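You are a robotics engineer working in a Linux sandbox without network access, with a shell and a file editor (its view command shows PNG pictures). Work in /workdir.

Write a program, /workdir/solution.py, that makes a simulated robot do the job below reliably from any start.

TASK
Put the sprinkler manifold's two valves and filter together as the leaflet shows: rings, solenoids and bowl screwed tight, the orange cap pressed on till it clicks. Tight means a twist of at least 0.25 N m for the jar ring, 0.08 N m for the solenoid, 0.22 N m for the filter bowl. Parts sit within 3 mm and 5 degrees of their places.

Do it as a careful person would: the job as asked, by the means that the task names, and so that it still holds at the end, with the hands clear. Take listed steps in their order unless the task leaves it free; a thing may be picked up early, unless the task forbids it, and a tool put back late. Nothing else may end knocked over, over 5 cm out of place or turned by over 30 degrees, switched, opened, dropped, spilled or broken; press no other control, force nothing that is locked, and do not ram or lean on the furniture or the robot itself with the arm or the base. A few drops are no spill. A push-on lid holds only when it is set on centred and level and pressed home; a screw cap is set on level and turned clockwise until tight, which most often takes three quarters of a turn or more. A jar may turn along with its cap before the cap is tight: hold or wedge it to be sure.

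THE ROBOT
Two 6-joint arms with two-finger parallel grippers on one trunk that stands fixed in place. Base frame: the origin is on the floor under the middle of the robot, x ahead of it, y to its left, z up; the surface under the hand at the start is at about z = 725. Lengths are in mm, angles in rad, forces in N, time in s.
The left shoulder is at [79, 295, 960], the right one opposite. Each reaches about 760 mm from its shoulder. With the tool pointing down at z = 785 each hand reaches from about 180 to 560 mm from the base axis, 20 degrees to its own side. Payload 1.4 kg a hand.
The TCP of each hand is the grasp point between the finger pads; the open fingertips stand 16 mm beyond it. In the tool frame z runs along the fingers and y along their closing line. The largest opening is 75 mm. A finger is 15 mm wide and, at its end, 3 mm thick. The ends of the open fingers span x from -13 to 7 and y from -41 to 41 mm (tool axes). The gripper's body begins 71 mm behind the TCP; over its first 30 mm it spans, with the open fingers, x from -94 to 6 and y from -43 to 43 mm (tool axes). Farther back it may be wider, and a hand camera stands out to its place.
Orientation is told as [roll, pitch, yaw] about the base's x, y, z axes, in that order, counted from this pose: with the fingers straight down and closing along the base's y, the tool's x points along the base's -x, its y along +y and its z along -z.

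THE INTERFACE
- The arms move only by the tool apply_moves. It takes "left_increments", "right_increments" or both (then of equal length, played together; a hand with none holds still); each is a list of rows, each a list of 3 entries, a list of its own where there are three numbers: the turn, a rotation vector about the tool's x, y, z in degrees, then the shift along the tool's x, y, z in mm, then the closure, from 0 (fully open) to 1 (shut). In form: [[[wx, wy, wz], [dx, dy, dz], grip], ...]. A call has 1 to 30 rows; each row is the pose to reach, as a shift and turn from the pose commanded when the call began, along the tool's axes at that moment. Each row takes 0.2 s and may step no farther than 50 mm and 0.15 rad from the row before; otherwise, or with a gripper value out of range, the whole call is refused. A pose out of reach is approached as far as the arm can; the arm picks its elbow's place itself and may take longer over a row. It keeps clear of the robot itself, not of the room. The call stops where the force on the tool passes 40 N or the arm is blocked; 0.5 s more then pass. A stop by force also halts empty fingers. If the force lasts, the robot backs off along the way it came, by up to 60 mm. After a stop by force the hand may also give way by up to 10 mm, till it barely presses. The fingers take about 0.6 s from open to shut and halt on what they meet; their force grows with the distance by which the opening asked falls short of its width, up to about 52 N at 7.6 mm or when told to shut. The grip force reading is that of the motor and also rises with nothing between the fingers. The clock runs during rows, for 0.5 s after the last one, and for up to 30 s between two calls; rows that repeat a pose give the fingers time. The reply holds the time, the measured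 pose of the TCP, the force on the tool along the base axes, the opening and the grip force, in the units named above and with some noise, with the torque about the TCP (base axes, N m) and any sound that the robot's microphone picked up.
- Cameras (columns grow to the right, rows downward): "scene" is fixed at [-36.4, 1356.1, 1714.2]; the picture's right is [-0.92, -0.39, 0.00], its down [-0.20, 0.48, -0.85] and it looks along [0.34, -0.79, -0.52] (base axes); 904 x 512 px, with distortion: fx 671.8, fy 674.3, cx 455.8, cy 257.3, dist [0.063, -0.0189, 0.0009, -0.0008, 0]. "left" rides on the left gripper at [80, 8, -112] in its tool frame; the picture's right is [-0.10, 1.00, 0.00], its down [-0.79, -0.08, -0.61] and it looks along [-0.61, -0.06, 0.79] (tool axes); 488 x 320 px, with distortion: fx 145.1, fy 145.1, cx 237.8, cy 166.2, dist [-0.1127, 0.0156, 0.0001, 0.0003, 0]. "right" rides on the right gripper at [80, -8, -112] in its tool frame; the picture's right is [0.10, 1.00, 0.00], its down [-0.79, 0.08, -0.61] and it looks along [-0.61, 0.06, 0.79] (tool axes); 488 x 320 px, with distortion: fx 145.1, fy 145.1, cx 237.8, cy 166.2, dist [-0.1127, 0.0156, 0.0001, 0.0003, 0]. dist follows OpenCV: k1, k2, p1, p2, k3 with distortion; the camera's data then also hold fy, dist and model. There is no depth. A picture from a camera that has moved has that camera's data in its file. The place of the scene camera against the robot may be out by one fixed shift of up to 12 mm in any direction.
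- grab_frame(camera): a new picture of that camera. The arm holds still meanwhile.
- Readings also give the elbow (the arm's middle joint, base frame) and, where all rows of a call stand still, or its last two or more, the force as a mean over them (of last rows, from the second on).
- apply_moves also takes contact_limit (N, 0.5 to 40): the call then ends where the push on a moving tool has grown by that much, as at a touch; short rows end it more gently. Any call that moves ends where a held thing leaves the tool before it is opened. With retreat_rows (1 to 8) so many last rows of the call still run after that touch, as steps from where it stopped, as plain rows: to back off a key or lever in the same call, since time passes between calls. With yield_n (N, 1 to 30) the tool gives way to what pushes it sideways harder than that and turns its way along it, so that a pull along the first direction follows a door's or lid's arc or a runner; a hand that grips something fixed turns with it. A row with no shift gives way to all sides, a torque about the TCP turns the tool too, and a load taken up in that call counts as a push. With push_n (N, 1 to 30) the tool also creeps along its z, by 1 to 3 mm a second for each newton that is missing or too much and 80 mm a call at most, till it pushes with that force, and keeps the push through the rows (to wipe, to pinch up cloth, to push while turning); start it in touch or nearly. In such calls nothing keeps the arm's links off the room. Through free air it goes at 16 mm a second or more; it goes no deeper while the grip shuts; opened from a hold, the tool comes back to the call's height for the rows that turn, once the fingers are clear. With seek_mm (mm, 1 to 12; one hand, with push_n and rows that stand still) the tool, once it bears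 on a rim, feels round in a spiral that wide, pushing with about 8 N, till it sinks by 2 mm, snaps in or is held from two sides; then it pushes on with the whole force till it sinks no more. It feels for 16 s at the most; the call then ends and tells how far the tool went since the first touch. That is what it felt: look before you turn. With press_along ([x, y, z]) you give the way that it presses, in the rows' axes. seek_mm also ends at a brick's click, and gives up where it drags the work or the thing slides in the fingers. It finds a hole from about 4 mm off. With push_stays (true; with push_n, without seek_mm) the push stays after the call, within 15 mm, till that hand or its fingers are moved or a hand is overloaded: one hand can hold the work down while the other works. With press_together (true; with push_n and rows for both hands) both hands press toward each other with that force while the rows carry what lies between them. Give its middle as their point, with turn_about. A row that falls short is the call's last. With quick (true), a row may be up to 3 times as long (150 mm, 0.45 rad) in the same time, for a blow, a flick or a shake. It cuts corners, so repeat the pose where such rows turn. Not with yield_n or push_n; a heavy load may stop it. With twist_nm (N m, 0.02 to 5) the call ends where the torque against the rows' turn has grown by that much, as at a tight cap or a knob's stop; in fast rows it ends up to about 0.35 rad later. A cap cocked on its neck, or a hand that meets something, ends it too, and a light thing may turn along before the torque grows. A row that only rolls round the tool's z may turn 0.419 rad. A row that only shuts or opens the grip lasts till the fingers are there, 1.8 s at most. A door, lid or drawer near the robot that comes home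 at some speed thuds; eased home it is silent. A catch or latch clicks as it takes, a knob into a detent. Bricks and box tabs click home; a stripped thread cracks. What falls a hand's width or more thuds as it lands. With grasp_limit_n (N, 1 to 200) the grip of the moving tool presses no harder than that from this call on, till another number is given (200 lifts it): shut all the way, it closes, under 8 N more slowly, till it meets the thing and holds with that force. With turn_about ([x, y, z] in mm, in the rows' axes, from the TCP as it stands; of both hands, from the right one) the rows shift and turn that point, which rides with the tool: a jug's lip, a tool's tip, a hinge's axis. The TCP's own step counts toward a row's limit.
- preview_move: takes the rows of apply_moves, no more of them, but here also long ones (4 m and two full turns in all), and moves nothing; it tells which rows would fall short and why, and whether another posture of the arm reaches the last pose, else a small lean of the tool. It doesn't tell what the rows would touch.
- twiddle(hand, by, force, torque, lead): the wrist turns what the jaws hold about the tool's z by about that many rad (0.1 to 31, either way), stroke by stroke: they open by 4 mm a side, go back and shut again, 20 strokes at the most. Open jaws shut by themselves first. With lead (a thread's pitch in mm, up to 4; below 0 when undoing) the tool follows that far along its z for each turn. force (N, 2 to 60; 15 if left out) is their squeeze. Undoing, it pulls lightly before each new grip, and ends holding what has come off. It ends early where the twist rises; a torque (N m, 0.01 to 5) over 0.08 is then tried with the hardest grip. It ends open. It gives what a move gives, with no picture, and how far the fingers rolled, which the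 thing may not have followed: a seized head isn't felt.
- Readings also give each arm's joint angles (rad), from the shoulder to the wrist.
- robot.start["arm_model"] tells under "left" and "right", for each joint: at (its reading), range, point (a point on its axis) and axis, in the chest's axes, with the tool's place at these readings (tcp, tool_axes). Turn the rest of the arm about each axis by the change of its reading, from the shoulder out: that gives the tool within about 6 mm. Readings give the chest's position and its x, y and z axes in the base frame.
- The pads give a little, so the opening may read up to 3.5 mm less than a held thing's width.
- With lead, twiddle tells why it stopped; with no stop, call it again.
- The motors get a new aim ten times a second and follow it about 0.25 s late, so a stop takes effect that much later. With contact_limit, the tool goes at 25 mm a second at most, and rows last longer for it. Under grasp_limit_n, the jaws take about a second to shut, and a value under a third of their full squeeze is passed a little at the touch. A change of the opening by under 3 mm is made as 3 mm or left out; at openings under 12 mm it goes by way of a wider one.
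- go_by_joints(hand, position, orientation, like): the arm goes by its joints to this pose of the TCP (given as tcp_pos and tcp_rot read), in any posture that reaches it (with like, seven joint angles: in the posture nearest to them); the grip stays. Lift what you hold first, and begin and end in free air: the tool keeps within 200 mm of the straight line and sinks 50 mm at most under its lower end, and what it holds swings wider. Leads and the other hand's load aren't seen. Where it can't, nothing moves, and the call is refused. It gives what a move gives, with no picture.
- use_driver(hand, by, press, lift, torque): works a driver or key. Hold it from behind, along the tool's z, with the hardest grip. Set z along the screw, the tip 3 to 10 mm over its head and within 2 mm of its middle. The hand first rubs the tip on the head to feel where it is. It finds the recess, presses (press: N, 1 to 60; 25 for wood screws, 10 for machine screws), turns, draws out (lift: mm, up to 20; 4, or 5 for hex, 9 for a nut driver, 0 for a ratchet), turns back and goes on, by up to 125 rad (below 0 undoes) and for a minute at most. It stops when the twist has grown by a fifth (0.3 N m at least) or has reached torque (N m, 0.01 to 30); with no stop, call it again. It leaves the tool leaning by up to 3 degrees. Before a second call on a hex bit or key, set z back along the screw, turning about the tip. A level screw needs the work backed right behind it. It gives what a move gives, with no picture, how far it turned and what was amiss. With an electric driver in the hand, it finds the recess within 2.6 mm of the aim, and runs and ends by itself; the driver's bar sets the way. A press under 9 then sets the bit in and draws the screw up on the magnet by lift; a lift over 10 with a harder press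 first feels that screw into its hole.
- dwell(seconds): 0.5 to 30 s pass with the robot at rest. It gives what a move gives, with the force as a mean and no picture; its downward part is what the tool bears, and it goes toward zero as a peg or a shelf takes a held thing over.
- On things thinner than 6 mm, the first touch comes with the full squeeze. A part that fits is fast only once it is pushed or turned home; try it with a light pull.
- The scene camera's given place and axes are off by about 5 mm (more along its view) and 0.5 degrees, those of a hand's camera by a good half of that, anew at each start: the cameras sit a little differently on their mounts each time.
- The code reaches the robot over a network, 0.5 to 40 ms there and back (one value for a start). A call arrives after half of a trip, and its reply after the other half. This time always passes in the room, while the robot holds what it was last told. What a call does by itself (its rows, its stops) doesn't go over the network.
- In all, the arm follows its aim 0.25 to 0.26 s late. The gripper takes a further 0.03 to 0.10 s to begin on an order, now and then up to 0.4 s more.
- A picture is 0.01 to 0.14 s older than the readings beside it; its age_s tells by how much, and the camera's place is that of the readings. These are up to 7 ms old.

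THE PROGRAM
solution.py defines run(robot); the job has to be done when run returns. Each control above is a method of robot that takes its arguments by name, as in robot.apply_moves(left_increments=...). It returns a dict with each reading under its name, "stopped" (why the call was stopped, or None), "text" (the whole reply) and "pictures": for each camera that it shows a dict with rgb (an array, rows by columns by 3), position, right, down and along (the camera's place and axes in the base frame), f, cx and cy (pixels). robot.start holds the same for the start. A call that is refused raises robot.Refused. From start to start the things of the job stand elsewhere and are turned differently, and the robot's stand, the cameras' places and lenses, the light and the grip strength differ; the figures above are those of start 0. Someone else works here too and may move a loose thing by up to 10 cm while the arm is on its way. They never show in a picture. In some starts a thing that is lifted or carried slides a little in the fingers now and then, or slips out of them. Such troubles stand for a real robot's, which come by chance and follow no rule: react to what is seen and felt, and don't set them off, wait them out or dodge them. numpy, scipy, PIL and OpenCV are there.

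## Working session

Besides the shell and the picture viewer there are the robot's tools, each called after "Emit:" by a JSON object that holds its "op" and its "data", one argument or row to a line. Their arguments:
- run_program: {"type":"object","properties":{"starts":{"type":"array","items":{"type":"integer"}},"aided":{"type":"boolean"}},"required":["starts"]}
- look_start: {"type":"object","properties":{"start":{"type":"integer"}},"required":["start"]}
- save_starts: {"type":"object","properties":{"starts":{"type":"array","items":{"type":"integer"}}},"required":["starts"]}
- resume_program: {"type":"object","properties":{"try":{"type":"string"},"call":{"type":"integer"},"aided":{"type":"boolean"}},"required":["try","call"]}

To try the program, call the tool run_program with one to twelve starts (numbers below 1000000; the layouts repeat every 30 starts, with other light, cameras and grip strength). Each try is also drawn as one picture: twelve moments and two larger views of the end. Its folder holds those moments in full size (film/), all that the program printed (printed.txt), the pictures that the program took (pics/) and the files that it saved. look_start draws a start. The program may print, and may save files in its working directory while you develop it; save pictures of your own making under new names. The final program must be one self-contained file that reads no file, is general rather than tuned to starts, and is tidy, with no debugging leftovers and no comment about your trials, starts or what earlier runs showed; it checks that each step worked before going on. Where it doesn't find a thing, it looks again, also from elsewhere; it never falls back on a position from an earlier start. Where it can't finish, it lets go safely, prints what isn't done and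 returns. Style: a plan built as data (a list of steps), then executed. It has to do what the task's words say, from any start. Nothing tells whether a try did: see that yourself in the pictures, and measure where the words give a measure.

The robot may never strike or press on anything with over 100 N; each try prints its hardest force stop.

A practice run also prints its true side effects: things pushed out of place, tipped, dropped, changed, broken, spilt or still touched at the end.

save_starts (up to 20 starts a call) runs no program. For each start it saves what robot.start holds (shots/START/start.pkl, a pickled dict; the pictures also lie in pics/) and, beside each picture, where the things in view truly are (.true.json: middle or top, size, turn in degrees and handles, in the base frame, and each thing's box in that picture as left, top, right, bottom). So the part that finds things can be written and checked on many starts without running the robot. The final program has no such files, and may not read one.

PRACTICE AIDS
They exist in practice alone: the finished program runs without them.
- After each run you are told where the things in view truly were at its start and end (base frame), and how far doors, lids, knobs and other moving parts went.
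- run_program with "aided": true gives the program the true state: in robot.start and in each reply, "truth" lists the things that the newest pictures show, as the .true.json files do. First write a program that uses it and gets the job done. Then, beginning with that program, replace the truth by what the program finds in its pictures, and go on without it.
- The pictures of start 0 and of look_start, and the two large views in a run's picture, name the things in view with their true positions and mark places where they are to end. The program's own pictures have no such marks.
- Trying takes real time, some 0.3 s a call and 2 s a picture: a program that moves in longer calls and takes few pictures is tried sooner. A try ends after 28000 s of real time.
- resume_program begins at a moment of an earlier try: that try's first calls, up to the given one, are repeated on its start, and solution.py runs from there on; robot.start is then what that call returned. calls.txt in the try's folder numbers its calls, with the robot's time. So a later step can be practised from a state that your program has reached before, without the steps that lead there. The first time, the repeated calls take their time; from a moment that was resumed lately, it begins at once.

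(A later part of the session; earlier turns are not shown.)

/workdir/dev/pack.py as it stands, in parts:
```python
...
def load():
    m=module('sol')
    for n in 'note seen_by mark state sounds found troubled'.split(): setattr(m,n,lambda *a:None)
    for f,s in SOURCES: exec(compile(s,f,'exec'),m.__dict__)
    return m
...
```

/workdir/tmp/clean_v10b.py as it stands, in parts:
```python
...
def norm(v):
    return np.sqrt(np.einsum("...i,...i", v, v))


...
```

Emit:
{"op": "run_program", "data": {
  "starts": [162,163,165,167,168,171,175,177,153,157,166,176]
}}

```text
start 162: the program ran to its end; ended at 1849 s after 1122 calls; force stops 0; side effects: none; picture: runs/039_start162/film.png
truly, at the start (base frame, mm): diaphragm middle [348.0, 244.0, 738.0], turned -11.0 degrees; spring middle [387.0, 29.0, 734.0], turned 126.0 degrees; bonnet middle [497.0, 300.0, 760.0], turned -33.0 degrees; plunger middle [345.0, -70.0, 740.0], turned 69.0 degrees; diaphragm middle [345.0, 172.0, 738.0], turned 45.0 degrees; spring middle [356.0, 116.0, 734.0], turned 1.0 degrees; bonnet middle [513.0, 217.0, 760.0], turned -71.0 degrees; plunger middle [418.0, 107.0, 752.0], turned -171.0 degrees; gasket middle [532.0, -212.0, 747.0], turned -90.0 degrees; filter screen middle [529.0, -263.0, 772.0], turned -168.0 degrees; jar ring middle [628.0, 282.0, 746.0], turned -90.0 degrees; solenoid middle [384.0, -52.0, 744.0], turned 178.0 degrees; jar ring middle [628.0, 196.0, 746.0], turned -90.0 degrees; solenoid middle [421.0, -103.0, 750.0], turned -53.0 degrees; filter bowl middle [580.0, -308.0, 756.0], turned -172.0 degrees; flush cap middle [429.0, -213.0, 744.0], turned 160.0 degrees
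truly, at the end (base frame, mm): bonnet middle [582.0, -86.0, 807.0], turned -72.0 degrees; bonnet middle [581.0, -1.0, 807.0], turned -97.0 degrees; gasket middle [580.0, 86.0, 775.0], turned -73.0 degrees; jar ring middle [581.0, 0.0, 786.0], turned -133.0 degrees; solenoid middle [582.0, -86.0, 848.0], turned -158.0 degrees; jar ring middle [582.0, -86.0, 786.0], turned -130.0 degrees; solenoid middle [581.0, -1.0, 848.0], turned -114.0 degrees; filter bowl middle [579.0, 86.0, 822.0], turned -152.0 degrees; flush cap middle [579.0, 86.0, 864.0], turned -168.0 degrees; yellow towel middle [495.0, 492.0, 749.0], its own corners [[603.0, 482.0, 730.0], [556.0, 581.0, 730.0], [395.0, 540.0, 774.0], [453.0, 374.0, 747.0]], 23% lying open; folded teal t-shirt middle [526.0, -477.0, 777.0], turned -90.0 degrees; folded teal t-shirt middle [530.0, -482.0, 756.0], turned -89.0 degrees; black tray middle [520.0, 500.0, 740.0], turned -90.0 degrees; folded teal t-shirt middle [533.0, -478.0, 735.0], turned -91.0 degrees
filter bowl, filter: the filter bowl is not seen where it was let go of
The valves and the filter are put together.

start 163: the program ran to its end; ended at 2145 s after 1295 calls; force stops 0; side effects: none; picture: runs/039_start163/film.png
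truly, at the start (base frame, mm): diaphragm middle [427.0, 239.0, 738.0], turned -163.0 degrees; spring middle [439.0, -144.0, 734.0], turned -22.0 degrees; bonnet middle [563.0, 234.0, 760.0], turned -142.0 degrees; plunger middle [470.0, -114.0, 752.0], turned -29.0 degrees; diaphragm middle [453.0, 168.0, 750.0], turned -180.0 degrees; spring middle [402.0, 73.0, 734.0], turned -58.0 degrees; bonnet middle [580.0, 154.0, 760.0], turned -90.0 degrees; plunger middle [559.0, -133.0, 752.0], turned 138.0 degrees; gasket middle [582.0, -262.0, 747.0], turned -90.0 degrees; filter screen middle [582.0, -336.0, 772.0], turned -90.0 degrees; jar ring middle [660.0, 261.0, 746.0], turned 28.0 degrees; solenoid middle [437.0, -39.0, 744.0], turned -137.0 degrees; jar ring middle [678.0, 146.0, 746.0], turned -90.0 degrees; solenoid middle [490.0, -313.0, 750.0], turned 41.0 degrees; filter bowl middle [671.0, -352.0, 759.0], turned -78.0 degrees; flush cap middle [419.0, -322.0, 732.0], turned 168.0 degrees
truly, at the end (base frame, mm): bonnet middle [631.0, -50.0, 807.0], turned -158.0 degrees; bonnet middle [632.0, -135.0, 807.0], turned -89.0 degrees; gasket middle [629.0, 36.0, 775.0], turned -121.0 degrees; jar ring middle [631.0, -136.0, 786.0], turned -77.0 degrees; solenoid middle [631.0, -50.0, 848.0], turned 168.0 degrees; jar ring middle [630.0, -50.0, 786.0], turned -125.0 degrees; solenoid middle [632.0, -135.0, 848.0], turned -64.0 degrees; filter bowl middle [629.0, 36.0, 822.0], turned 123.0 degrees; flush cap middle [629.0, 36.0, 864.0], turned -155.0 degrees; yellow towel middle [544.0, 442.0, 749.0], its own corners [[653.0, 433.0, 730.0], [606.0, 531.0, 730.0], [445.0, 490.0, 774.0], [502.0, 324.0, 747.0]], 23% lying open; black tray middle [570.0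, 450.0, 740.0], turned -90.0 degrees; folded teal t-shirt middle [576.0, -527.0, 777.0], turned -90.0 degrees; folded teal t-shirt middle [581.0, -532.0, 756.0], turned -89.0 degrees; folded teal t-shirt middle [584.0, -528.0, 735.0], turned -91.0 degrees
The valves and the filter are put together.

start 165: the program ran to its end; ended at 2078 s after 1246 calls; force stops 0; side effects: none; picture: runs/039_start165/film.png
truly, at the start (base frame, mm): diaphragm middle [440.0, 230.0, 750.0], turned -90.0 degrees; spring middle [344.0, 53.0, 734.0], turned 156.0 degrees; bonnet middle [377.0, 215.0, 748.0], turned 19.0 degrees; plunger middle [379.0, -48.0, 740.0], turned -42.0 degrees; diaphragm middle [343.0, 131.0, 738.0], turned -115.0 degrees; spring middle [389.0, -85.0, 734.0], turned -145.0 degrees; bonnet middle [530.0, 154.0, 760.0], turned -90.0 degrees; plunger middle [442.0, -109.0, 752.0], turned -134.0 degrees; gasket middle [532.0, -262.0, 747.0], turned -90.0 degrees; filter screen middle [618.0, -347.0, 772.0], turned -161.0 degrees; jar ring middle [647.0, 261.0, 746.0], turned -121.0 degrees; solenoid middle [405.0, 49.0, 750.0], turned 135.0 degrees; jar ring middle [628.0, 146.0, 746.0], turned -90.0 degrees; solenoid middle [349.0, -156.0, 738.0], turned -43.0 degrees; filter bowl middle [628.0, -290.0, 782.0], turned -90.0 degrees; flush cap middle [381.0, -269.0, 732.0], turned 108.0 degrees
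truly, at the end (base frame, mm): bonnet middle [581.0, -136.0, 807.0], turned -11.0 degrees; bonnet middle [581.0, -50.0, 807.0], turned -125.0 degrees; gasket middle [580.0, 36.0, 775.0], turned -44.0 degrees; jar ring middle [581.0, -136.0, 786.0], turned 169.0 degrees; solenoid middle [581.0, -136.0, 848.0], turned -119.0 degrees; jar ring middle [580.0, -50.0, 786.0], turned -127.0 degrees; solenoid middle [581.0, -50.0, 848.0], turned 132.0 degrees; filter bowl middle [580.0, 36.0, 822.0], turned -53.0 degrees; flush cap middle [580.0, 36.0, 864.0], turned 130.0 degrees; yellow towel middle [495.0, 442.0, 749.0], its own corners [[603.0, 432.0, 730.0], [556.0, 531.0, 730.0], [395.0, 490.0, 774.0], [453.0, 324.0, 747.0]], 23% lying open; folded teal t-shirt middle [526.0, -527.0, 777.0], turned -90.0 degrees; folded teal t-shirt middle [530.0, -532.0, 756.0], turned -89.0 degrees; black tray middle [520.0, 450.0, 740.0], turned -90.0 degrees; folded teal t-shirt middle [533.0, -528.0, 735.0], turned -91.0 degrees
plunger, middle valve: the plunger does not go in
The valves and the filter are put together.

start 167: the program ran to its end; ended at 1968 s after 1160 calls; force stops 2, the hardest at 47 N; side effects: none; picture: runs/039_start167/film.png
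truly, at the start (base frame, mm): diaphragm middle [452.0, 111.0, 750.0], turned 96.0 degrees; spring middle [360.0, -32.0, 734.0], turned 178.0 degrees; bonnet middle [377.0, 163.0, 748.0], turned -132.0 degrees; plunger middle [342.0, -100.0, 740.0], turned 81.0 degrees; diaphragm middle [376.0, 72.0, 738.0], turned -34.0 degrees; spring middle [482.0, -273.0, 746.0], turned -73.0 degrees; bonnet middle [530.0, 104.0, 760.0], turned -90.0 degrees; plunger middle [364.0, -106.0, 740.0], turned 159.0 degrees; gasket middle [532.0, -312.0, 747.0], turned -90.0 degrees; filter screen middle [570.0, -412.0, 772.0], turned -127.0 degrees; jar ring middle [496.0, 211.0, 746.0], turned 48.0 degrees; solenoid middle [334.0, 15.0, 738.0], turned -141.0 degrees; jar ring middle [628.0, 96.0, 746.0], turned -90.0 degrees; solenoid middle [349.0, -313.0, 738.0], turned -134.0 degrees; filter bowl middle [665.0, -342.0, 756.0], turned 74.0 degrees; flush cap middle [403.0, -348.0, 744.0], turned 169.0 degrees
truly, at the end (base frame, mm): bonnet middle [582.0, -186.0, 807.0], turned -165.0 degrees; bonnet middle [581.0, -100.0, 807.0], turned -108.0 degrees; gasket middle [580.0, -14.0, 775.0], turned -106.0 degrees; jar ring middle [581.0, -100.0, 786.0], turned 4.0 degrees; solenoid middle [581.0, -100.0, 848.0], turned 166.0 degrees; jar ring middle [582.0, -186.0, 786.0], turned -132.0 degrees; solenoid middle [582.0, -186.0, 848.0], turned -180.0 degrees; filter bowl middle [580.0, -14.0, 822.0], turned 97.0 degrees; flush cap middle [580.0, -14.0, 864.0], turned -122.0 degrees; yellow towel middle [495.0, 392.0, 749.0], its own corners [[603.0, 382.0, 730.0], [556.0, 481.0, 730.0], [395.0, 440.0, 774.0], [453.0, 274.0, 747.0]], 23% lying open; black tray middle [520.0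, 400.0, 740.0], turned -90.0 degrees; folded teal t-shirt middle [526.0, -577.0, 777.0], turned -90.0 degrees; folded teal t-shirt middle [530.0, -582.0, 756.0], turned -89.0 degrees; folded teal t-shirt middle [533.0, -578.0, 735.0], turned -91.0 degrees; manifold board middle [541.0, -100.0, 738.0], turned -90.0 degrees; sprinkler manifold middle [586.0, -100.0, 762.0], turned -89.0 degrees
solenoid, right valve: the hand was stopped
solenoid, right valve: the hand was stopped
The valves and the filter are put together.

start 168: the program ran to its end; ended at 1985 s after 1205 calls; force stops 0; side effects: none; picture: runs/039_start168/film.png
truly, at the start (base frame, mm): diaphragm middle [394.0, 98.0, 738.0], turned -119.0 degrees; spring middle [458.0, -53.0, 746.0], turned 110.0 degrees; bonnet middle [406.0, 217.0, 748.0], turned -80.0 degrees; plunger middle [558.0, -131.0, 752.0], turned -136.0 degrees; diaphragm middle [505.0, 199.0, 750.0], turned -112.0 degrees; spring middle [391.0, -50.0, 734.0], turned -22.0 degrees; bonnet middle [580.0, 154.0, 760.0], turned -90.0 degrees; plunger middle [523.0, -131.0, 752.0], turned -153.0 degrees; gasket middle [582.0, -262.0, 747.0], turned -90.0 degrees; filter screen middle [562.0, -362.0, 772.0], turned -168.0 degrees; jar ring middle [667.0, 242.0, 746.0], turned 138.0 degrees; solenoid middle [456.0, -139.0, 750.0], turned 58.0 degrees; jar ring middle [678.0, 146.0, 746.0], turned -90.0 degrees; solenoid middle [426.0, -256.0, 738.0], turned 148.0 degrees; filter bowl middle [676.0, -351.0, 759.0], turned -148.0 degrees; flush cap middle [401.0, -190.0, 732.0], turned -130.0 degrees
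truly, at the end (base frame, mm): bonnet middle [632.0, -136.0, 807.0], turned -119.0 degrees; bonnet middle [632.0, -51.0, 807.0], turned -123.0 degrees; gasket middle [631.0, 35.0, 775.0], turned -48.0 degrees; jar ring middle [632.0, -137.0, 786.0], turned 45.0 degrees; solenoid middle [632.0, -51.0, 848.0], turned -149.0 degrees; jar ring middle [632.0, -51.0, 786.0], turned -125.0 degrees; solenoid middle [632.0, -136.0, 848.0], turned -114.0 degrees; filter bowl middle [631.0, 35.0, 822.0], turned 4.0 degrees; flush cap middle [631.0, 35.0, 864.0], turned -100.0 degrees; folded teal t-shirt middle [576.0, -527.0, 777.0], turned -90.0 degrees; yellow towel middle [545.0, 442.0, 749.0], its own corners [[653.0, 432.0, 730.0], [606.0, 531.0, 730.0], [445.0, 490.0, 774.0], [503.0, 324.0, 747.0]], 23% lying open; folded teal t-shirt middle [580.0, -532.0, 756.0], turned -89.0 degrees; folded teal t-shirt middle [583.0, -528.0, 735.0], turned -91.0 degrees; black tray middle [570.0, 450.0, 740.0], turned -90.0 degrees
The valves and the filter are put together.

start 171: the program ran to its end; ended at 1913 s after 1159 calls; force stops 0; side effects: none; picture: runs/039_start171/film.png
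truly, at the start (base frame, mm): diaphragm middle [458.0, 247.0, 750.0], turned 11.0 degrees; spring middle [424.0, 28.0, 746.0], turned 7.0 degrees; bonnet middle [381.0, 135.0, 754.0], turned -142.0 degrees; plunger middle [341.0, 27.0, 740.0], turned -145.0 degrees; diaphragm middle [367.0, 220.0, 738.0], turned 127.0 degrees; spring middle [386.0, -127.0, 734.0], turned -115.0 degrees; bonnet middle [530.0, 154.0, 760.0], turned -90.0 degrees; plunger middle [463.0, -138.0, 752.0], turned 171.0 degrees; gasket middle [532.0, -262.0, 747.0], turned -90.0 degrees; filter screen middle [535.0, -366.0, 772.0], turned 162.0 degrees; jar ring middle [610.0, 265.0, 746.0], turned 141.0 degrees; solenoid middle [384.0, -49.0, 744.0], turned -140.0 degrees; jar ring middle [628.0, 146.0, 746.0], turned -90.0 degrees; solenoid middle [357.0, -240.0, 738.0], turned -114.0 degrees; filter bowl middle [636.0, -312.0, 759.0], turned 56.0 degrees; flush cap middle [366.0, -180.0, 732.0], turned -155.0 degrees
truly, at the end (base frame, mm): bonnet middle [580.0, -135.0, 807.0], turned -161.0 degrees; bonnet middle [580.0, -50.0, 807.0], turned -109.0 degrees; gasket middle [579.0, 37.0, 775.0], turned -47.0 degrees; jar ring middle [580.0, -135.0, 786.0], turned 98.0 degrees; solenoid middle [580.0, -50.0, 848.0], turned -114.0 degrees; jar ring middle [580.0, -49.0, 786.0], turned -115.0 degrees; solenoid middle [580.0, -135.0, 848.0], turned 3.0 degrees; filter bowl middle [579.0, 37.0, 822.0], turned 110.0 degrees; flush cap middle [579.0, 37.0, 864.0], turned -110.0 degrees; yellow towel middle [495.0, 442.0, 749.0], its own corners [[603.0, 432.0, 730.0], [556.0, 531.0, 730.0], [395.0, 490.0, 774.0], [453.0, 324.0, 747.0]], 23% lying open; black tray middle [520.0, 450.0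, 740.0], turned -90.0 degrees; folded teal t-shirt middle [526.0, -527.0, 777.0], turned -90.0 degrees; folded teal t-shirt middle [530.0, -532.0, 756.0], turned -89.0 degrees; folded teal t-shirt middle [533.0, -528.0, 735.0], turned -91.0 degrees
solenoid, right valve: the solenoid slipped out of the fingers
The valves and the filter are put together.

start 175: the program ran to its end; ended at 1912 s after 1117 calls; force stops 0; side effects: none; picture: runs/039_start175/film.png
truly, at the start (base frame, mm): diaphragm middle [493.0, 326.0, 750.0], turned -152.0 degrees; spring middle [380.0, 158.0, 734.0], turned -66.0 degrees; bonnet middle [359.0, 227.0, 748.0], turned 103.0 degrees; plunger middle [385.0, 75.0, 729.0], turned -80.0 degrees; diaphragm middle [362.0, 303.0, 738.0], turned 85.0 degrees; spring middle [345.0, 25.0, 734.0], turned 106.0 degrees; bonnet middle [530.0, 254.0, 760.0], turned -90.0 degrees; plunger middle [413.0, 54.0, 752.0], turned -50.0 degrees; gasket middle [532.0, -162.0, 747.0], turned -90.0 degrees; filter screen middle [518.0, -257.0, 772.0], turned 8.0 degrees; jar ring middle [668.0, 334.0, 746.0], turned -131.0 degrees; solenoid middle [361.0, 6.0, 738.0], turned 160.0 degrees; jar ring middle [628.0, 246.0, 746.0], turned -90.0 degrees; solenoid middle [350.0, -118.0, 738.0], turned 105.0 degrees; filter bowl middle [655.0, -190.0, 759.0], turned -5.0 degrees; flush cap middle [453.0, -223.0, 744.0], turned 83.0 degrees
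truly, at the end (base frame, mm): bonnet middle [580.0, -36.0, 807.0], turned 50.0 degrees; bonnet middle [581.0, 50.0, 807.0], turned -111.0 degrees; gasket middle [582.0, 136.0, 775.0], turned -63.0 degrees; jar ring middle [581.0, 50.0, 786.0], turned -163.0 degrees; solenoid middle [581.0, 50.0, 848.0], turned 106.0 degrees; jar ring middle [579.0, -36.0, 786.0], turned -134.0 degrees; solenoid middle [580.0, -36.0, 848.0], turned -151.0 degrees; filter bowl middle [582.0, 136.0, 822.0], turned -170.0 degrees; flush cap middle [582.0, 136.0, 864.0], turned 112.0 degrees; folded teal t-shirt middle [526.0, -427.0, 777.0], turned -90.0 degrees; folded teal t-shirt middle [530.0, -432.0, 756.0], turned -89.0 degrees; yellow towel middle [495.0, 542.0, 749.0], its own corners [[603.0, 532.0, 730.0], [556.0, 631.0, 730.0], [395.0, 590.0, 774.0], [453.0, 424.0, 747.0]], 23% lying open; folded teal t-shirt middle [533.0, -428.0, 735.0], turned -91.0 degrees; black tray middle [520.0, 550.0, 740.0], turned -90.0 degrees
The valves and the filter are put together.

start 177: the program ran to its end; ended at 1911 s after 1104 calls; force stops 0; side effects: none; picture: runs/039_start177/film.png
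truly, at the start (base frame, mm): diaphragm middle [377.0, 249.0, 738.0], turned 5.0 degrees; spring middle [342.0, 87.0, 734.0], turned 35.0 degrees; bonnet middle [464.0, 262.0, 760.0], turned 73.0 degrees; plunger middle [418.0, 55.0, 752.0], turned -26.0 degrees; diaphragm middle [386.0, 192.0, 740.0], turned 179.0 degrees; spring middle [499.0, -78.0, 746.0], turned 46.0 degrees; bonnet middle [530.0, 204.0, 760.0], turned -90.0 degrees; plunger middle [373.0, 53.0, 740.0], turned 27.0 degrees; gasket middle [532.0, -212.0, 747.0], turned -90.0 degrees; filter screen middle [504.0, -304.0, 772.0], turned -60.0 degrees; jar ring middle [628.0, 282.0, 746.0], turned -90.0 degrees; solenoid middle [381.0, 123.0, 743.0], turned 124.0 degrees; jar ring middle [628.0, 196.0, 746.0], turned -90.0 degrees; solenoid middle [361.0, -130.0, 738.0], turned -148.0 degrees; filter bowl middle [660.0, -290.0, 759.0], turned -10.0 degrees; flush cap middle [414.0, -242.0, 744.0], turned 90.0 degrees
truly, at the end (base frame, mm): bonnet middle [581.0, -86.0, 807.0], turned 54.0 degrees; bonnet middle [580.0, 0.0, 807.0], turned -105.0 degrees; gasket middle [578.0, 86.0, 775.0], turned -101.0 degrees; jar ring middle [581.0, -86.0, 786.0], turned -99.0 degrees; solenoid middle [581.0, -86.0, 848.0], turned 115.0 degrees; jar ring middle [580.0, 0.0, 786.0], turned -117.0 degrees; solenoid middle [580.0, 0.0, 848.0], turned -76.0 degrees; filter bowl middle [578.0, 86.0, 822.0], turned -47.0 degrees; flush cap middle [578.0, 86.0, 864.0], turned 125.0 degrees; folded teal t-shirt middle [526.0, -477.0, 777.0], turned -90.0 degrees; folded teal t-shirt middle [530.0, -482.0, 756.0], turned -89.0 degrees; black tray middle [520.0, 500.0, 740.0], turned -90.0 degrees; folded teal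 t-shirt middle [533.0, -478.0, 735.0], turned -91.0 degrees
The valves and the filter are put together.

start 153: the program ran to its end; ended at 2181 s after 1293 calls; force stops 0; side effects: none; picture: runs/039_start153/film.png
truly, at the start (base frame, mm): diaphragm middle [379.0, 219.0, 738.0], turned -36.0 degrees; spring middle [494.0, -141.0, 746.0], turned -97.0 degrees; bonnet middle [353.0, 134.0, 748.0], turned -159.0 degrees; plunger middle [348.0, -140.0, 740.0], turned 28.0 degrees; diaphragm middle [453.0, 223.0, 750.0], turned -179.0 degrees; spring middle [390.0, 43.0, 732.0], turned -90.0 degrees; bonnet middle [560.0, 154.0, 760.0], turned -94.0 degrees; plunger middle [366.0, -40.0, 740.0], turned 114.0 degrees; gasket middle [532.0, -262.0, 747.0], turned -90.0 degrees; filter screen middle [563.0, -320.0, 772.0], turned -150.0 degrees; jar ring middle [628.0, 232.0, 746.0], turned -90.0 degrees; solenoid middle [421.0, -125.0, 750.0], turned -163.0 degrees; jar ring middle [628.0, 146.0, 746.0], turned -90.0 degrees; solenoid middle [458.0, -300.0, 750.0], turned 0.0 degrees; filter bowl middle [654.0, -354.0, 759.0], turned -103.0 degrees; flush cap middle [367.0, -200.0, 732.0], turned -35.0 degrees
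truly, at the end (base frame, mm): bonnet middle [582.0, -136.0, 807.0], turned 156.0 degrees; bonnet middle [580.0, -50.0, 807.0], turned -115.0 degrees; gasket middle [578.0, 36.0, 775.0], turned -51.0 degrees; jar ring middle [580.0, -50.0, 786.0], turned -127.0 degrees; solenoid middle [580.0, -50.0, 848.0], turned 149.0 degrees; jar ring middle [581.0, -136.0, 786.0], turned -138.0 degrees; solenoid middle [582.0, -136.0, 848.0], turned 159.0 degrees; filter bowl middle [578.0, 36.0, 822.0], turned 150.0 degrees; flush cap middle [578.0, 36.0, 864.0], turned -8.0 degrees; folded teal t-shirt middle [526.0, -527.0, 777.0], turned -90.0 degrees; yellow towel middle [495.0, 442.0, 749.0], its own corners [[603.0, 432.0, 730.0], [556.0, 531.0, 730.0], [395.0, 490.0, 774.0], [453.0, 324.0, 747.0]], 23% lying open; folded teal t-shirt middle [530.0, -532.0, 756.0], turned -89.0 degrees; folded teal t-shirt middle [533.0, -528.0, 735.0], turned -91.0 degrees; black tray middle [520.0, 450.0, 740.0], turned -90.0 degrees
diaphragm, right valve: the diaphragm has moved
The valves and the filter are put together.

start 157: the program ran to its end; ended at 2026 s after 1159 calls; force stops 0; side effects: none; picture: runs/039_start157/film.png
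truly, at the start (base frame, mm): diaphragm middle [372.0, 209.0, 738.0], turned 92.0 degrees; spring middle [352.0, 110.0, 734.0], turned -113.0 degrees; bonnet middle [530.0, 330.0, 760.0], turned -90.0 degrees; plunger middle [474.0, -33.0, 752.0], turned 59.0 degrees; diaphragm middle [343.0, 284.0, 738.0], turned 17.0 degrees; spring middle [501.0, -33.0, 746.0], turned 110.0 degrees; bonnet middle [530.0, 254.0, 760.0], turned -90.0 degrees; plunger middle [502.0, -108.0, 752.0], turned -171.0 degrees; gasket middle [532.0, -162.0, 747.0], turned -90.0 degrees; filter screen middle [491.0, -237.0, 772.0], turned -27.0 degrees; jar ring middle [632.0, 364.0, 746.0], turned -73.0 degrees; solenoid middle [371.0, 80.0, 738.0], turned 179.0 degrees; jar ring middle [628.0, 246.0, 746.0], turned -90.0 degrees; solenoid middle [434.0, -69.0, 750.0], turned -62.0 degrees; filter bowl middle [614.0, -186.0, 759.0], turned 73.0 degrees; flush cap middle [420.0, -287.0, 737.0], turned 3.0 degrees
truly, at the end (base frame, mm): bonnet middle [578.0, -37.0, 807.0], turned -128.0 degrees; bonnet middle [578.0, 49.0, 807.0], turned -67.0 degrees; gasket middle [577.0, 135.0, 775.0], turned -41.0 degrees; jar ring middle [578.0, -37.0, 786.0], turned -128.0 degrees; solenoid middle [578.0, -37.0, 848.0], turned -89.0 degrees; jar ring middle [578.0, 49.0, 786.0], turned -125.0 degrees; solenoid middle [578.0, 49.0, 848.0], turned -115.0 degrees; filter bowl middle [577.0, 135.0, 822.0], turned -172.0 degrees; flush cap middle [577.0, 135.0, 864.0], turned -153.0 degrees; folded teal t-shirt middle [526.0, -427.0, 777.0], turned -90.0 degrees; folded teal t-shirt middle [531.0, -432.0, 756.0], turned -89.0 degrees; folded teal t-shirt middle [533.0, -428.0, 735.0], turned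 -91.0 degrees; yellow towel middle [494.0, 542.0, 749.0], its own corners [[603.0, 533.0, 730.0], [556.0, 631.0, 730.0], [395.0, 590.0, 774.0], [452.0, 424.0, 747.0]], 23% lying open; black tray middle [520.0, 550.0, 740.0], turned -90.0 degrees
bonnet, middle valve: the bonnet slipped out of the fingers
solenoid, right valve: a move is out of reach
orange cap, filter: the orange cap has moved
The valves and the filter are put together.

start 166: the program ran to its end; ended at 2253 s after 1327 calls; force stops 0; side effects: none; picture: runs/039_start166/film.png
truly, at the start (base frame, mm): diaphragm middle [350.0, 138.0, 738.0], turned 65.0 degrees; spring middle [351.0, -126.0, 734.0], turned -116.0 degrees; bonnet middle [530.0, 180.0, 760.0], turned -90.0 degrees; plunger middle [341.0, -189.0, 740.0], turned -160.0 degrees; diaphragm middle [453.0, 165.0, 750.0], turned 137.0 degrees; spring middle [411.0, -21.0, 746.0], turned -148.0 degrees; bonnet middle [530.0, 104.0, 760.0], turned -90.0 degrees; plunger middle [364.0, -162.0, 740.0], turned -17.0 degrees; gasket middle [532.0, -312.0, 747.0], turned -90.0 degrees; filter screen middle [729.0, -387.0, 738.0], turned 94.0 degrees; jar ring middle [628.0, 182.0, 746.0], turned -90.0 degrees; solenoid middle [378.0, -91.0, 738.0], turned -3.0 degrees; jar ring middle [628.0, 96.0, 746.0], turned -90.0 degrees; solenoid middle [357.0, -373.0, 738.0], turned -125.0 degrees; filter bowl middle [628.0, -340.0, 782.0], turned -90.0 degrees; flush cap middle [463.0, -274.0, 744.0], turned -111.0 degrees
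truly, at the end (base frame, mm): bonnet middle [583.0, -186.0, 807.0], turned -122.0 degrees; bonnet middle [582.0, -100.0, 807.0], turned -112.0 degrees; gasket middle [580.0, -14.0, 775.0], turned -117.0 degrees; jar ring middle [583.0, -186.0, 786.0], turned -154.0 degrees; solenoid middle [582.0, -100.0, 848.0], turned -59.0 degrees; jar ring middle [582.0, -100.0, 786.0], turned -104.0 degrees; solenoid middle [583.0, -186.0, 848.0], turned 71.0 degrees; filter bowl middle [580.0, -14.0, 822.0], turned -55.0 degrees; flush cap middle [580.0, -14.0, 864.0], turned -50.0 degrees; yellow towel middle [495.0, 392.0, 749.0], its own corners [[603.0, 382.0, 730.0], [556.0, 481.0, 730.0], [395.0, 440.0, 774.0], [453.0, 274.0, 747.0]], 23% lying open; black tray middle [520.0, 400.0, 740.0], turned -90.0 degrees; folded teal t-shirt middle [526.0, -577.0, 777.0], turned -90.0 degrees; folded teal t-shirt middle [530.0, -582.0, 756.0], turned -89.0 degrees; folded teal t-shirt middle [533.0, -578.0, 735.0], turned -91.0 degrees; manifold board middle [542.0, -100.0, 738.0], turned -90.0 degrees
solenoid, right valve: the solenoid does not go in
The valves and the filter are put together.

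start 176: the program ran to its end; ended at 1901 s after 1131 calls; force stops 0; side effects: none; picture: runs/039_start176/film.png
truly, at the start (base frame, mm): diaphragm middle [453.0, 69.0, 750.0], turned 95.0 degrees; spring middle [361.0, -68.0, 734.0], turned 56.0 degrees; bonnet middle [517.0, 134.0, 760.0], turned 37.0 degrees; plunger middle [489.0, -293.0, 752.0], turned 61.0 degrees; diaphragm middle [356.0, 37.0, 738.0], turned -174.0 degrees; spring middle [375.0, -225.0, 734.0], turned -57.0 degrees; bonnet middle [530.0, 54.0, 760.0], turned -90.0 degrees; plunger middle [510.0, -255.0, 752.0], turned 153.0 degrees; gasket middle [532.0, -362.0, 747.0], turned -90.0 degrees; filter screen middle [508.0, -439.0, 772.0], turned -44.0 degrees; jar ring middle [665.0, 163.0, 744.0], turned -142.0 degrees; solenoid middle [413.0, -109.0, 750.0], turned 128.0 degrees; jar ring middle [628.0, 46.0, 746.0], turned -90.0 degrees; solenoid middle [355.0, -296.0, 738.0], turned 155.0 degrees; filter bowl middle [598.0, -433.0, 759.0], turned 101.0 degrees; flush cap middle [463.0, -358.0, 744.0], turned -60.0 degrees
truly, at the end (base frame, mm): bonnet middle [583.0, -237.0, 807.0], turned 1.0 degrees; bonnet middle [584.0, -151.0, 807.0], turned -120.0 degrees; gasket middle [583.0, -65.0, 775.0], turned -63.0 degrees; jar ring middle [583.0, -237.0, 786.0], turned 92.0 degrees; solenoid middle [584.0, -151.0, 848.0], turned 136.0 degrees; jar ring middle [583.0, -151.0, 786.0], turned -128.0 degrees; solenoid middle [583.0, -237.0, 848.0], turned -33.0 degrees; filter bowl middle [583.0, -65.0, 822.0], turned -146.0 degrees; flush cap middle [583.0, -65.0, 864.0], turned -27.0 degrees; yellow towel middle [495.0, 342.0, 749.0], its own corners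 [[603.0, 332.0, 730.0], [556.0, 431.0, 730.0], [395.0, 390.0, 774.0], [453.0, 224.0, 747.0]], 23% lying open; black tray middle [520.0, 350.0, 740.0], turned -90.0 degrees; folded teal t-shirt middle [526.0, -627.0, 777.0], turned -90.0 degrees; folded teal t-shirt middle [530.0, -632.0, 756.0], turned -89.0 degrees; folded teal t-shirt middle [533.0, -628.0, 735.0], turned -91.0 degrees; manifold board middle [543.0, -150.0, 738.0], turned -90.0 degrees; sprinkler manifold middle [588.0, -151.0, 762.0], turned -90.0 degrees
bonnet, right valve: the bonnet has moved
The valves and the filter are put together.
```

```bash
cd /workdir/runs; ls 039_start165 039_start165/film; ls 039_start165/pics | head -5; ls 039_start165/pics | wc -l; head -c 900 039_start165/calls.txt; echo; for d in 039_*; do echo $d $(grep -ciE 'snap|crack|thud|pop|heard' $d/calls.txt); done; cat ../dev/raw.py; cat 039_start165/pics/$(ls 039_start165/pics | grep json | sed -n 40p) | head -c 700
```

```text
039_start165:
calls.txt
film
film.png
pics
printed.txt
solution.py

039_start165/film:
00_0s.png
01_67s.png
02_117s.png
03_193s.png
04_305s.png
05_472s.png
06_767s.png
07_948s.png
08_1170s.png
09_1442s.png
10_1774s.png
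11_2078s.png
000_left.json
000_left.png
000_right.json
000_right.png
000_scene.json
584
1 0.8 s go_by_joints
2 3.0 s apply_moves
3 3.7 s go_by_joints
4 5.9 s apply_moves
5 5.9 s grab_frame
6 8.4 s apply_moves
7 8.4 s grab_frame
8 12.1 s apply_moves
9 12.1 s grab_frame
10 14.1 s apply_moves
11 14.2 s grab_frame
12 15.8 s apply_moves
13 15.8 s grab_frame
14 17.7 s apply_moves
15 17.7 s grab_frame
16 20.5 s apply_moves
17 20.6 s grab_frame
18 23.2 s apply_moves
19 26.1 s apply_moves
20 26.1 s grab_frame
21 28.7 s apply_moves
22 28.7 s grab_frame
23 32.1 s apply_moves
24 32.2 s grab_frame
25 34.2 s apply_moves
26 34.3 s grab_frame
27 36.0 s apply_moves
28 36.0 s grab_frame
29 38.2 s apply_moves
30 38.2 s grab_frame
31 41.1 s apply_moves
32 41.2 s grab_frame
33 67.0 s apply_moves
34 70.2 s apply_moves
35 70.2 s grab_frame
36 73.0 s apply_moves
37 73.0 s grab_frame
38 77.3 s apply_moves
39 78.4 s apply_moves
40 83.6 s apply_moves
41 83.6 s grab_frame
42 85.5 s apply_moves
43 87.4
039_start153 0
039_start157 0
039_start162 0
039_start163 0
039_start165 0
039_start166 0
039_start167 0
039_start168 0
039_start171 0
039_start175 0
039_start176 0
039_start177 0
"""python raw.py RUN_START lo hi [x y z half]  -> tmp/a.jpg; raw hand pictures, centred on a point (base frame)"""
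import sys,glob,json,os,cv2,numpy as np
r,s=sys.argv[1].split('_');D=f'/workdir/runs/{int(r):03d}_start{s}';lo,hi=map(int,sys.argv[2:4])
c=np.array(list(map(float,sys.argv[4:7]))) if len(sys.argv)>6 else None;half=float(sys.argv[7]) if len(sys.argv)>7 else 90
F=sorted((int(os.path.basename(f).split('_')[0]),f) for f in glob.glob(D+'/pics/*.png'));F=[f for f in F if lo<=f[0]<=hi]
ims=[];px=int(os.environ.get('PX',210));cols=int(os.environ.get('COLS',7))
for n,f in F:
    j=json.load(open(f[:-3]+'json'));im=cv2.imread(f);im=(255*(im/255.)**.65).astype(np.uint8)
    o=np.array(j['position']);R=np.array([j['right'],j['down'],j['along']])
    if c is None: im=cv2.resize(im[::-1,::-1],(px*3//2,px))
    else:
        z=(c-o)/np.linalg.norm(c-o);x=np.cross(z,[1e-3,0,1]);x/=np.linalg.norm(x);y=np.cross(z,x);g=(np.arange(px)-px/2+.5)*half*2/px
        P=(c+g[None,:,None]*x+g[:,None,None]*y-o)@R.T;u=P[...,:2]/np.maximum(P[...,2:],1);r2=(u**2).sum(-1,keepdims=True);d=j['dist']
        u=u*(1+d[0]*r2+d[1]*r2**2)*j['f']+[j['cx'],j['cy']];im=cv2.remap(im,u.astype(np.float32),None,cv2.INTER_CUBIC)
    im=np.ascontiguousarray(im);l=f"{n}{os.path.basename(f).split('_')[1][0]}";cv2.putText(im,l,(3,14),0,.5,(255,255,255),3);cv2.putText(im,l,(3,14),0,.5,(0,0,200),1);ims.append(im)
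while len(ims)%cols: ims.append(ims[0]*0)
cv2.imwrite('/workdir/tmp/a.jpg',np.vstack([np.hstack(ims[k:k+cols]) for k in range(0,len(ims),cols)]));print([n for n,_ in F])
{"position": [490.5, 103.2, 993.7], "right": [0.9578, 0.2728, 0.0903], "down": [-0.0387, -0.1888, 0.9812], "along": [0.2848, -0.9433, -0.1704], "f": 145.1, "cx": 237.8, "cy": 166.2, "fy": 145.1, "dist": [-0.1127, 0.0156, 0.0001, 0.0003, 0], "model": "radial", "age_s": 0.037}
```

View /workdir/runs/039_start167/film.png

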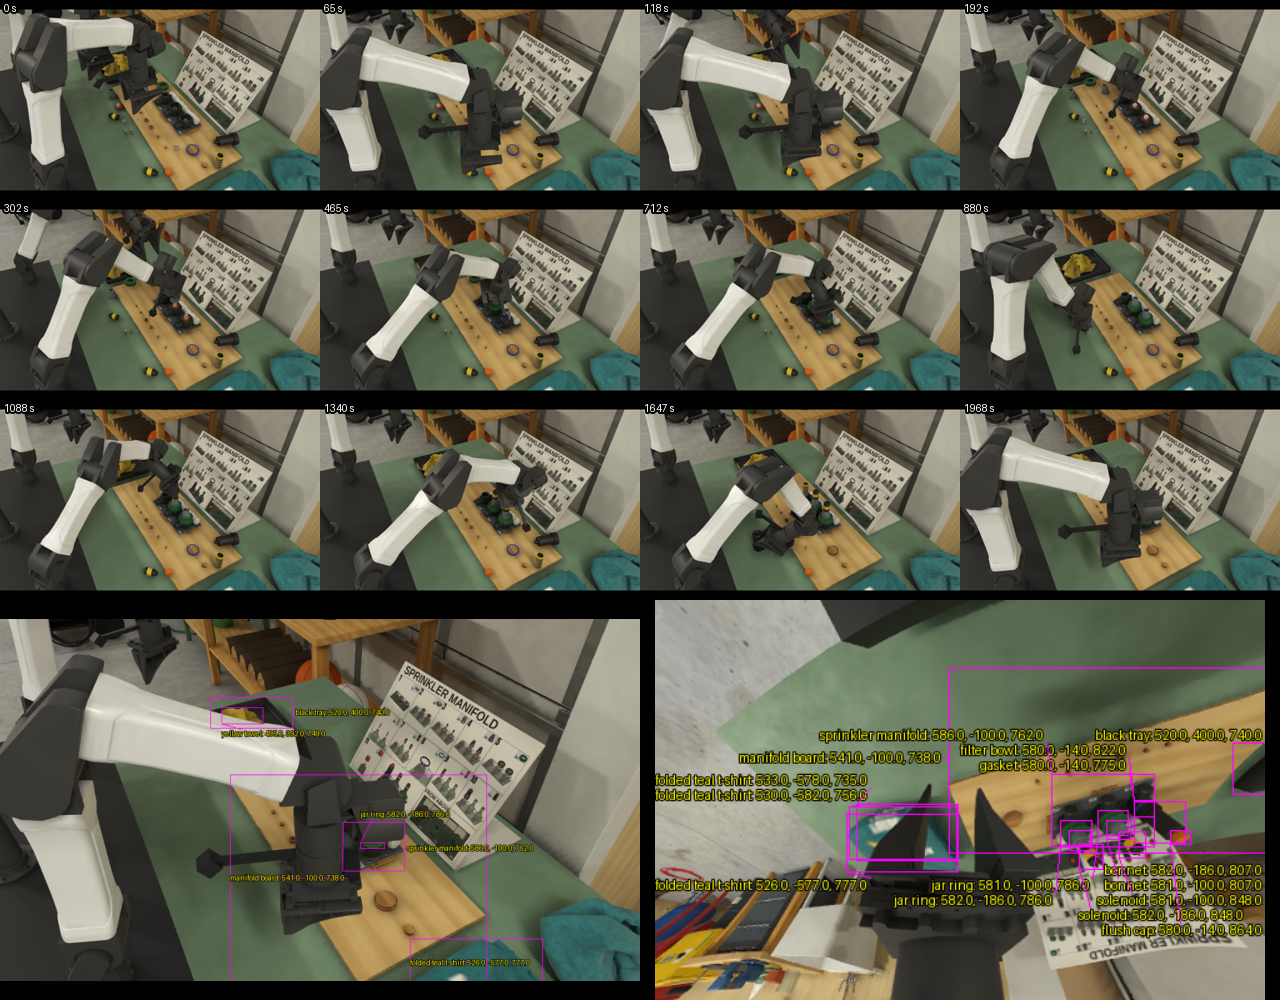

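```bash
cd /workdir/dev; grep -c grab_frame ../runs/039_start165/calls.txt; ls ../runs/039_start165/pics | grep png | sed -n '4,8p;$p' | tr '\n' ' '
cat > hid.py <<'E'
"""watcher pictures of each port just before a hidden part is covered"""
import sys,glob,json,os,cv2,numpy as np
END={162:(581,0),163:(631,-50),165:(580,-50),167:(581,-100),168:(632,-50),171:(580,-50),175:(581,50),177:(580,0),153:(580,-50),157:(578,49),166:(582,-100),176:(583,-151)}
def crop(f,c,half,px):
    j=json.load(open(f[:-3]+'json'));im=cv2.imread(f);o=np.array(j['position']);R=np.array([j['right'],j['down'],j['along']])
    z=(c-o)/np.linalg.norm(c-o);x=np.cross(z,[1e-3,0,1]);x/=np.linalg.norm(x);y=np.cross(z,x);g=(np.arange(px)-px/2+.5)*half*2/px
    P=(c+g[None,:,None]*x+g[:,None,None]*y-o)@R.T;u=P[...,:2]/np.maximum(P[...,2:],1);r2=(u**2).sum(-1,keepdims=True);d=j['dist']
    u=u*(1+d[0]*r2+d[1]*r2**2)*j['f']+[j['cx'],j['cy']];return cv2.remap(im,u.astype(np.float32),None,cv2.INTER_CUBIC)
def pairs(s):
    D=f'/workdir/runs/039_start{s}';G=[int(l.split()[0]) for l in open(D+'/calls.txt') if 'grab_frame' in l]
    F=sorted((int(os.path.basename(f).split('_')[0]),f) for f in glob.glob(D+'/pics/*.png'));F=[f for n,f in F if n]
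    assert len(F)==len(G),(len(F),len(G))
    T={int(l.split()[0]):float(l.split()[1]) for l in open(D+'/calls.txt')}
    groups=[]
    for i in range(1,len(G)):
        if G[i]==G[i-1]+1:
            p=np.array(json.load(open(F[i][:-3]+'json'))['position'])
            if groups and np.linalg.norm(groups[-1][0]-p)<3 and G[i]-groups[-1][1][-1][0]<45: groups[-1][1].append((G[i],F[i]))
            else: groups.append((p,[(G[i],F[i])]))
    return [g for _,g in groups]
def tag(im,l):
    im=np.ascontiguousarray((255*(im/255.)**.65).astype(np.uint8));cv2.putText(im,l,(3,13),0,.42,(255,255,255),3);cv2.putText(im,l,(3,13),0,.42,(0,0,200),1);return im
if __name__=='__main__':
    for s in END: print(s,len(pairs(s)),[(g[0][0],len(g)) for g in pairs(s)])
E
python hid.py
```

```text
289
006_left.png 008_left.png 011_left.png 013_left.png 015_left.png 999_left.png 162 17 [(49, 3), (78, 3), (106, 3), (136, 3), (170, 3), (200, 3), (229, 2), (353, 3), (486, 3), (520, 3), (559, 3), (677, 3), (814, 7), (865, 2), (919, 3), (959, 2), (1088, 3)]
163 16 [(49, 7), (105, 3), (138, 3), (169, 3), (206, 3), (241, 3), (272, 2), (443, 2), (568, 3), (607, 3), (649, 3), (796, 2), (932, 4), (1054, 3), (1113, 2), (1232, 3)]
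165 17 [(51, 3), (82, 3), (116, 3), (149, 3), (182, 3), (218, 3), (252, 2), (399, 2), (510, 2), (605, 3), (642, 3), (682, 3), (804, 3), (937, 5), (1037, 4), (1086, 2), (1208, 3)]
167 16 [(49, 3), (83, 3), (116, 3), (147, 3), (182, 3), (216, 3), (250, 2), (395, 2), (501, 3), (535, 3), (571, 2), (705, 3), (834, 4), (930, 3), (991, 2), (1115, 3)]
168 16 [(48, 3), (82, 3), (113, 3), (146, 4), (184, 3), (218, 3), (249, 3), (435, 2), (547, 3), (591, 3), (629, 3), (749, 3), (889, 5), (988, 3), (1046, 2), (1166, 3)]
171 16 [(49, 3), (82, 3), (115, 3), (146, 3), (177, 3), (210, 3), (243, 2), (369, 2), (486, 3), (522, 3), (557, 3), (712, 3), (845, 5), (943, 3), (1002, 2), (1124, 3)]
175 16 [(48, 3), (83, 3), (113, 3), (148, 3), (180, 3), (214, 3), (246, 2), (364, 2), (484, 3), (540, 3), (582, 2), (693, 2), (819, 4), (885, 5), (951, 2), (1069, 3)]
177 16 [(50, 6), (101, 3), (134, 3), (165, 3), (203, 3), (234, 3), (266, 2), (393, 2), (514, 3), (550, 3), (588, 2), (706, 3), (840, 5), (908, 3), (948, 2), (1061, 3)]
153 18 [(50, 3), (92, 3), (125, 3), (176, 3), (206, 3), (240, 3), (272, 2), (421, 2), (532, 3), (571, 3), (611, 2), (717, 3), (843, 5), (906, 4), (940, 5), (1039, 3), (1095, 2), (1238, 3)]
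157 16 [(49, 3), (83, 3), (113, 3), (145, 3), (191, 3), (223, 3), (256, 2), (372, 2), (492, 3), (528, 3), (572, 2), (683, 3), (825, 4), (920, 3), (978, 2), (1121, 3)]
166 17 [(49, 3), (83, 3), (116, 3), (152, 3), (185, 3), (218, 3), (250, 2), (402, 2), (509, 3), (550, 3), (587, 3), (723, 8), (807, 3), (946, 4), (1010, 5), (1160, 2), (1284, 3)]
176 16 [(50, 3), (84, 4), (121, 3), (153, 3), (187, 3), (229, 3), (262, 2), (386, 3), (497, 3), (535, 3), (592, 2), (700, 3), (829, 5), (928, 3), (969, 2), (1092, 3)]
```

```bash
cd /workdir/dev; cat > hid2.py <<'E'
from hid import *
rows=[]
for s,(x,y) in END.items():
    P=pairs(s);sol={165:(11,12),166:(10,12)}.get(s,(10,11))
    items=[('spring',P[4][0],0,800,48),('spring',P[5][0],-86,800,48),('plunger',P[sol[0]][0],0,835,48),('plunger',P[sol[1]][0],-86,835,48),('screen',P[-2][0],86,812,72)]
    rows.append([tag(crop(f,np.array([x,y+dy,z]),h,190),f'{s} {name} {n}') for name,(n,f),dy,z,h in items])
for k,name in ((0,'a'),(6,'b')): cv2.imwrite(f'/workdir/tmp/{name}.jpg',np.vstack([np.hstack(r) for r in rows[k:k+6]]))
E
python hid2.py
```

```text
(no output)
```

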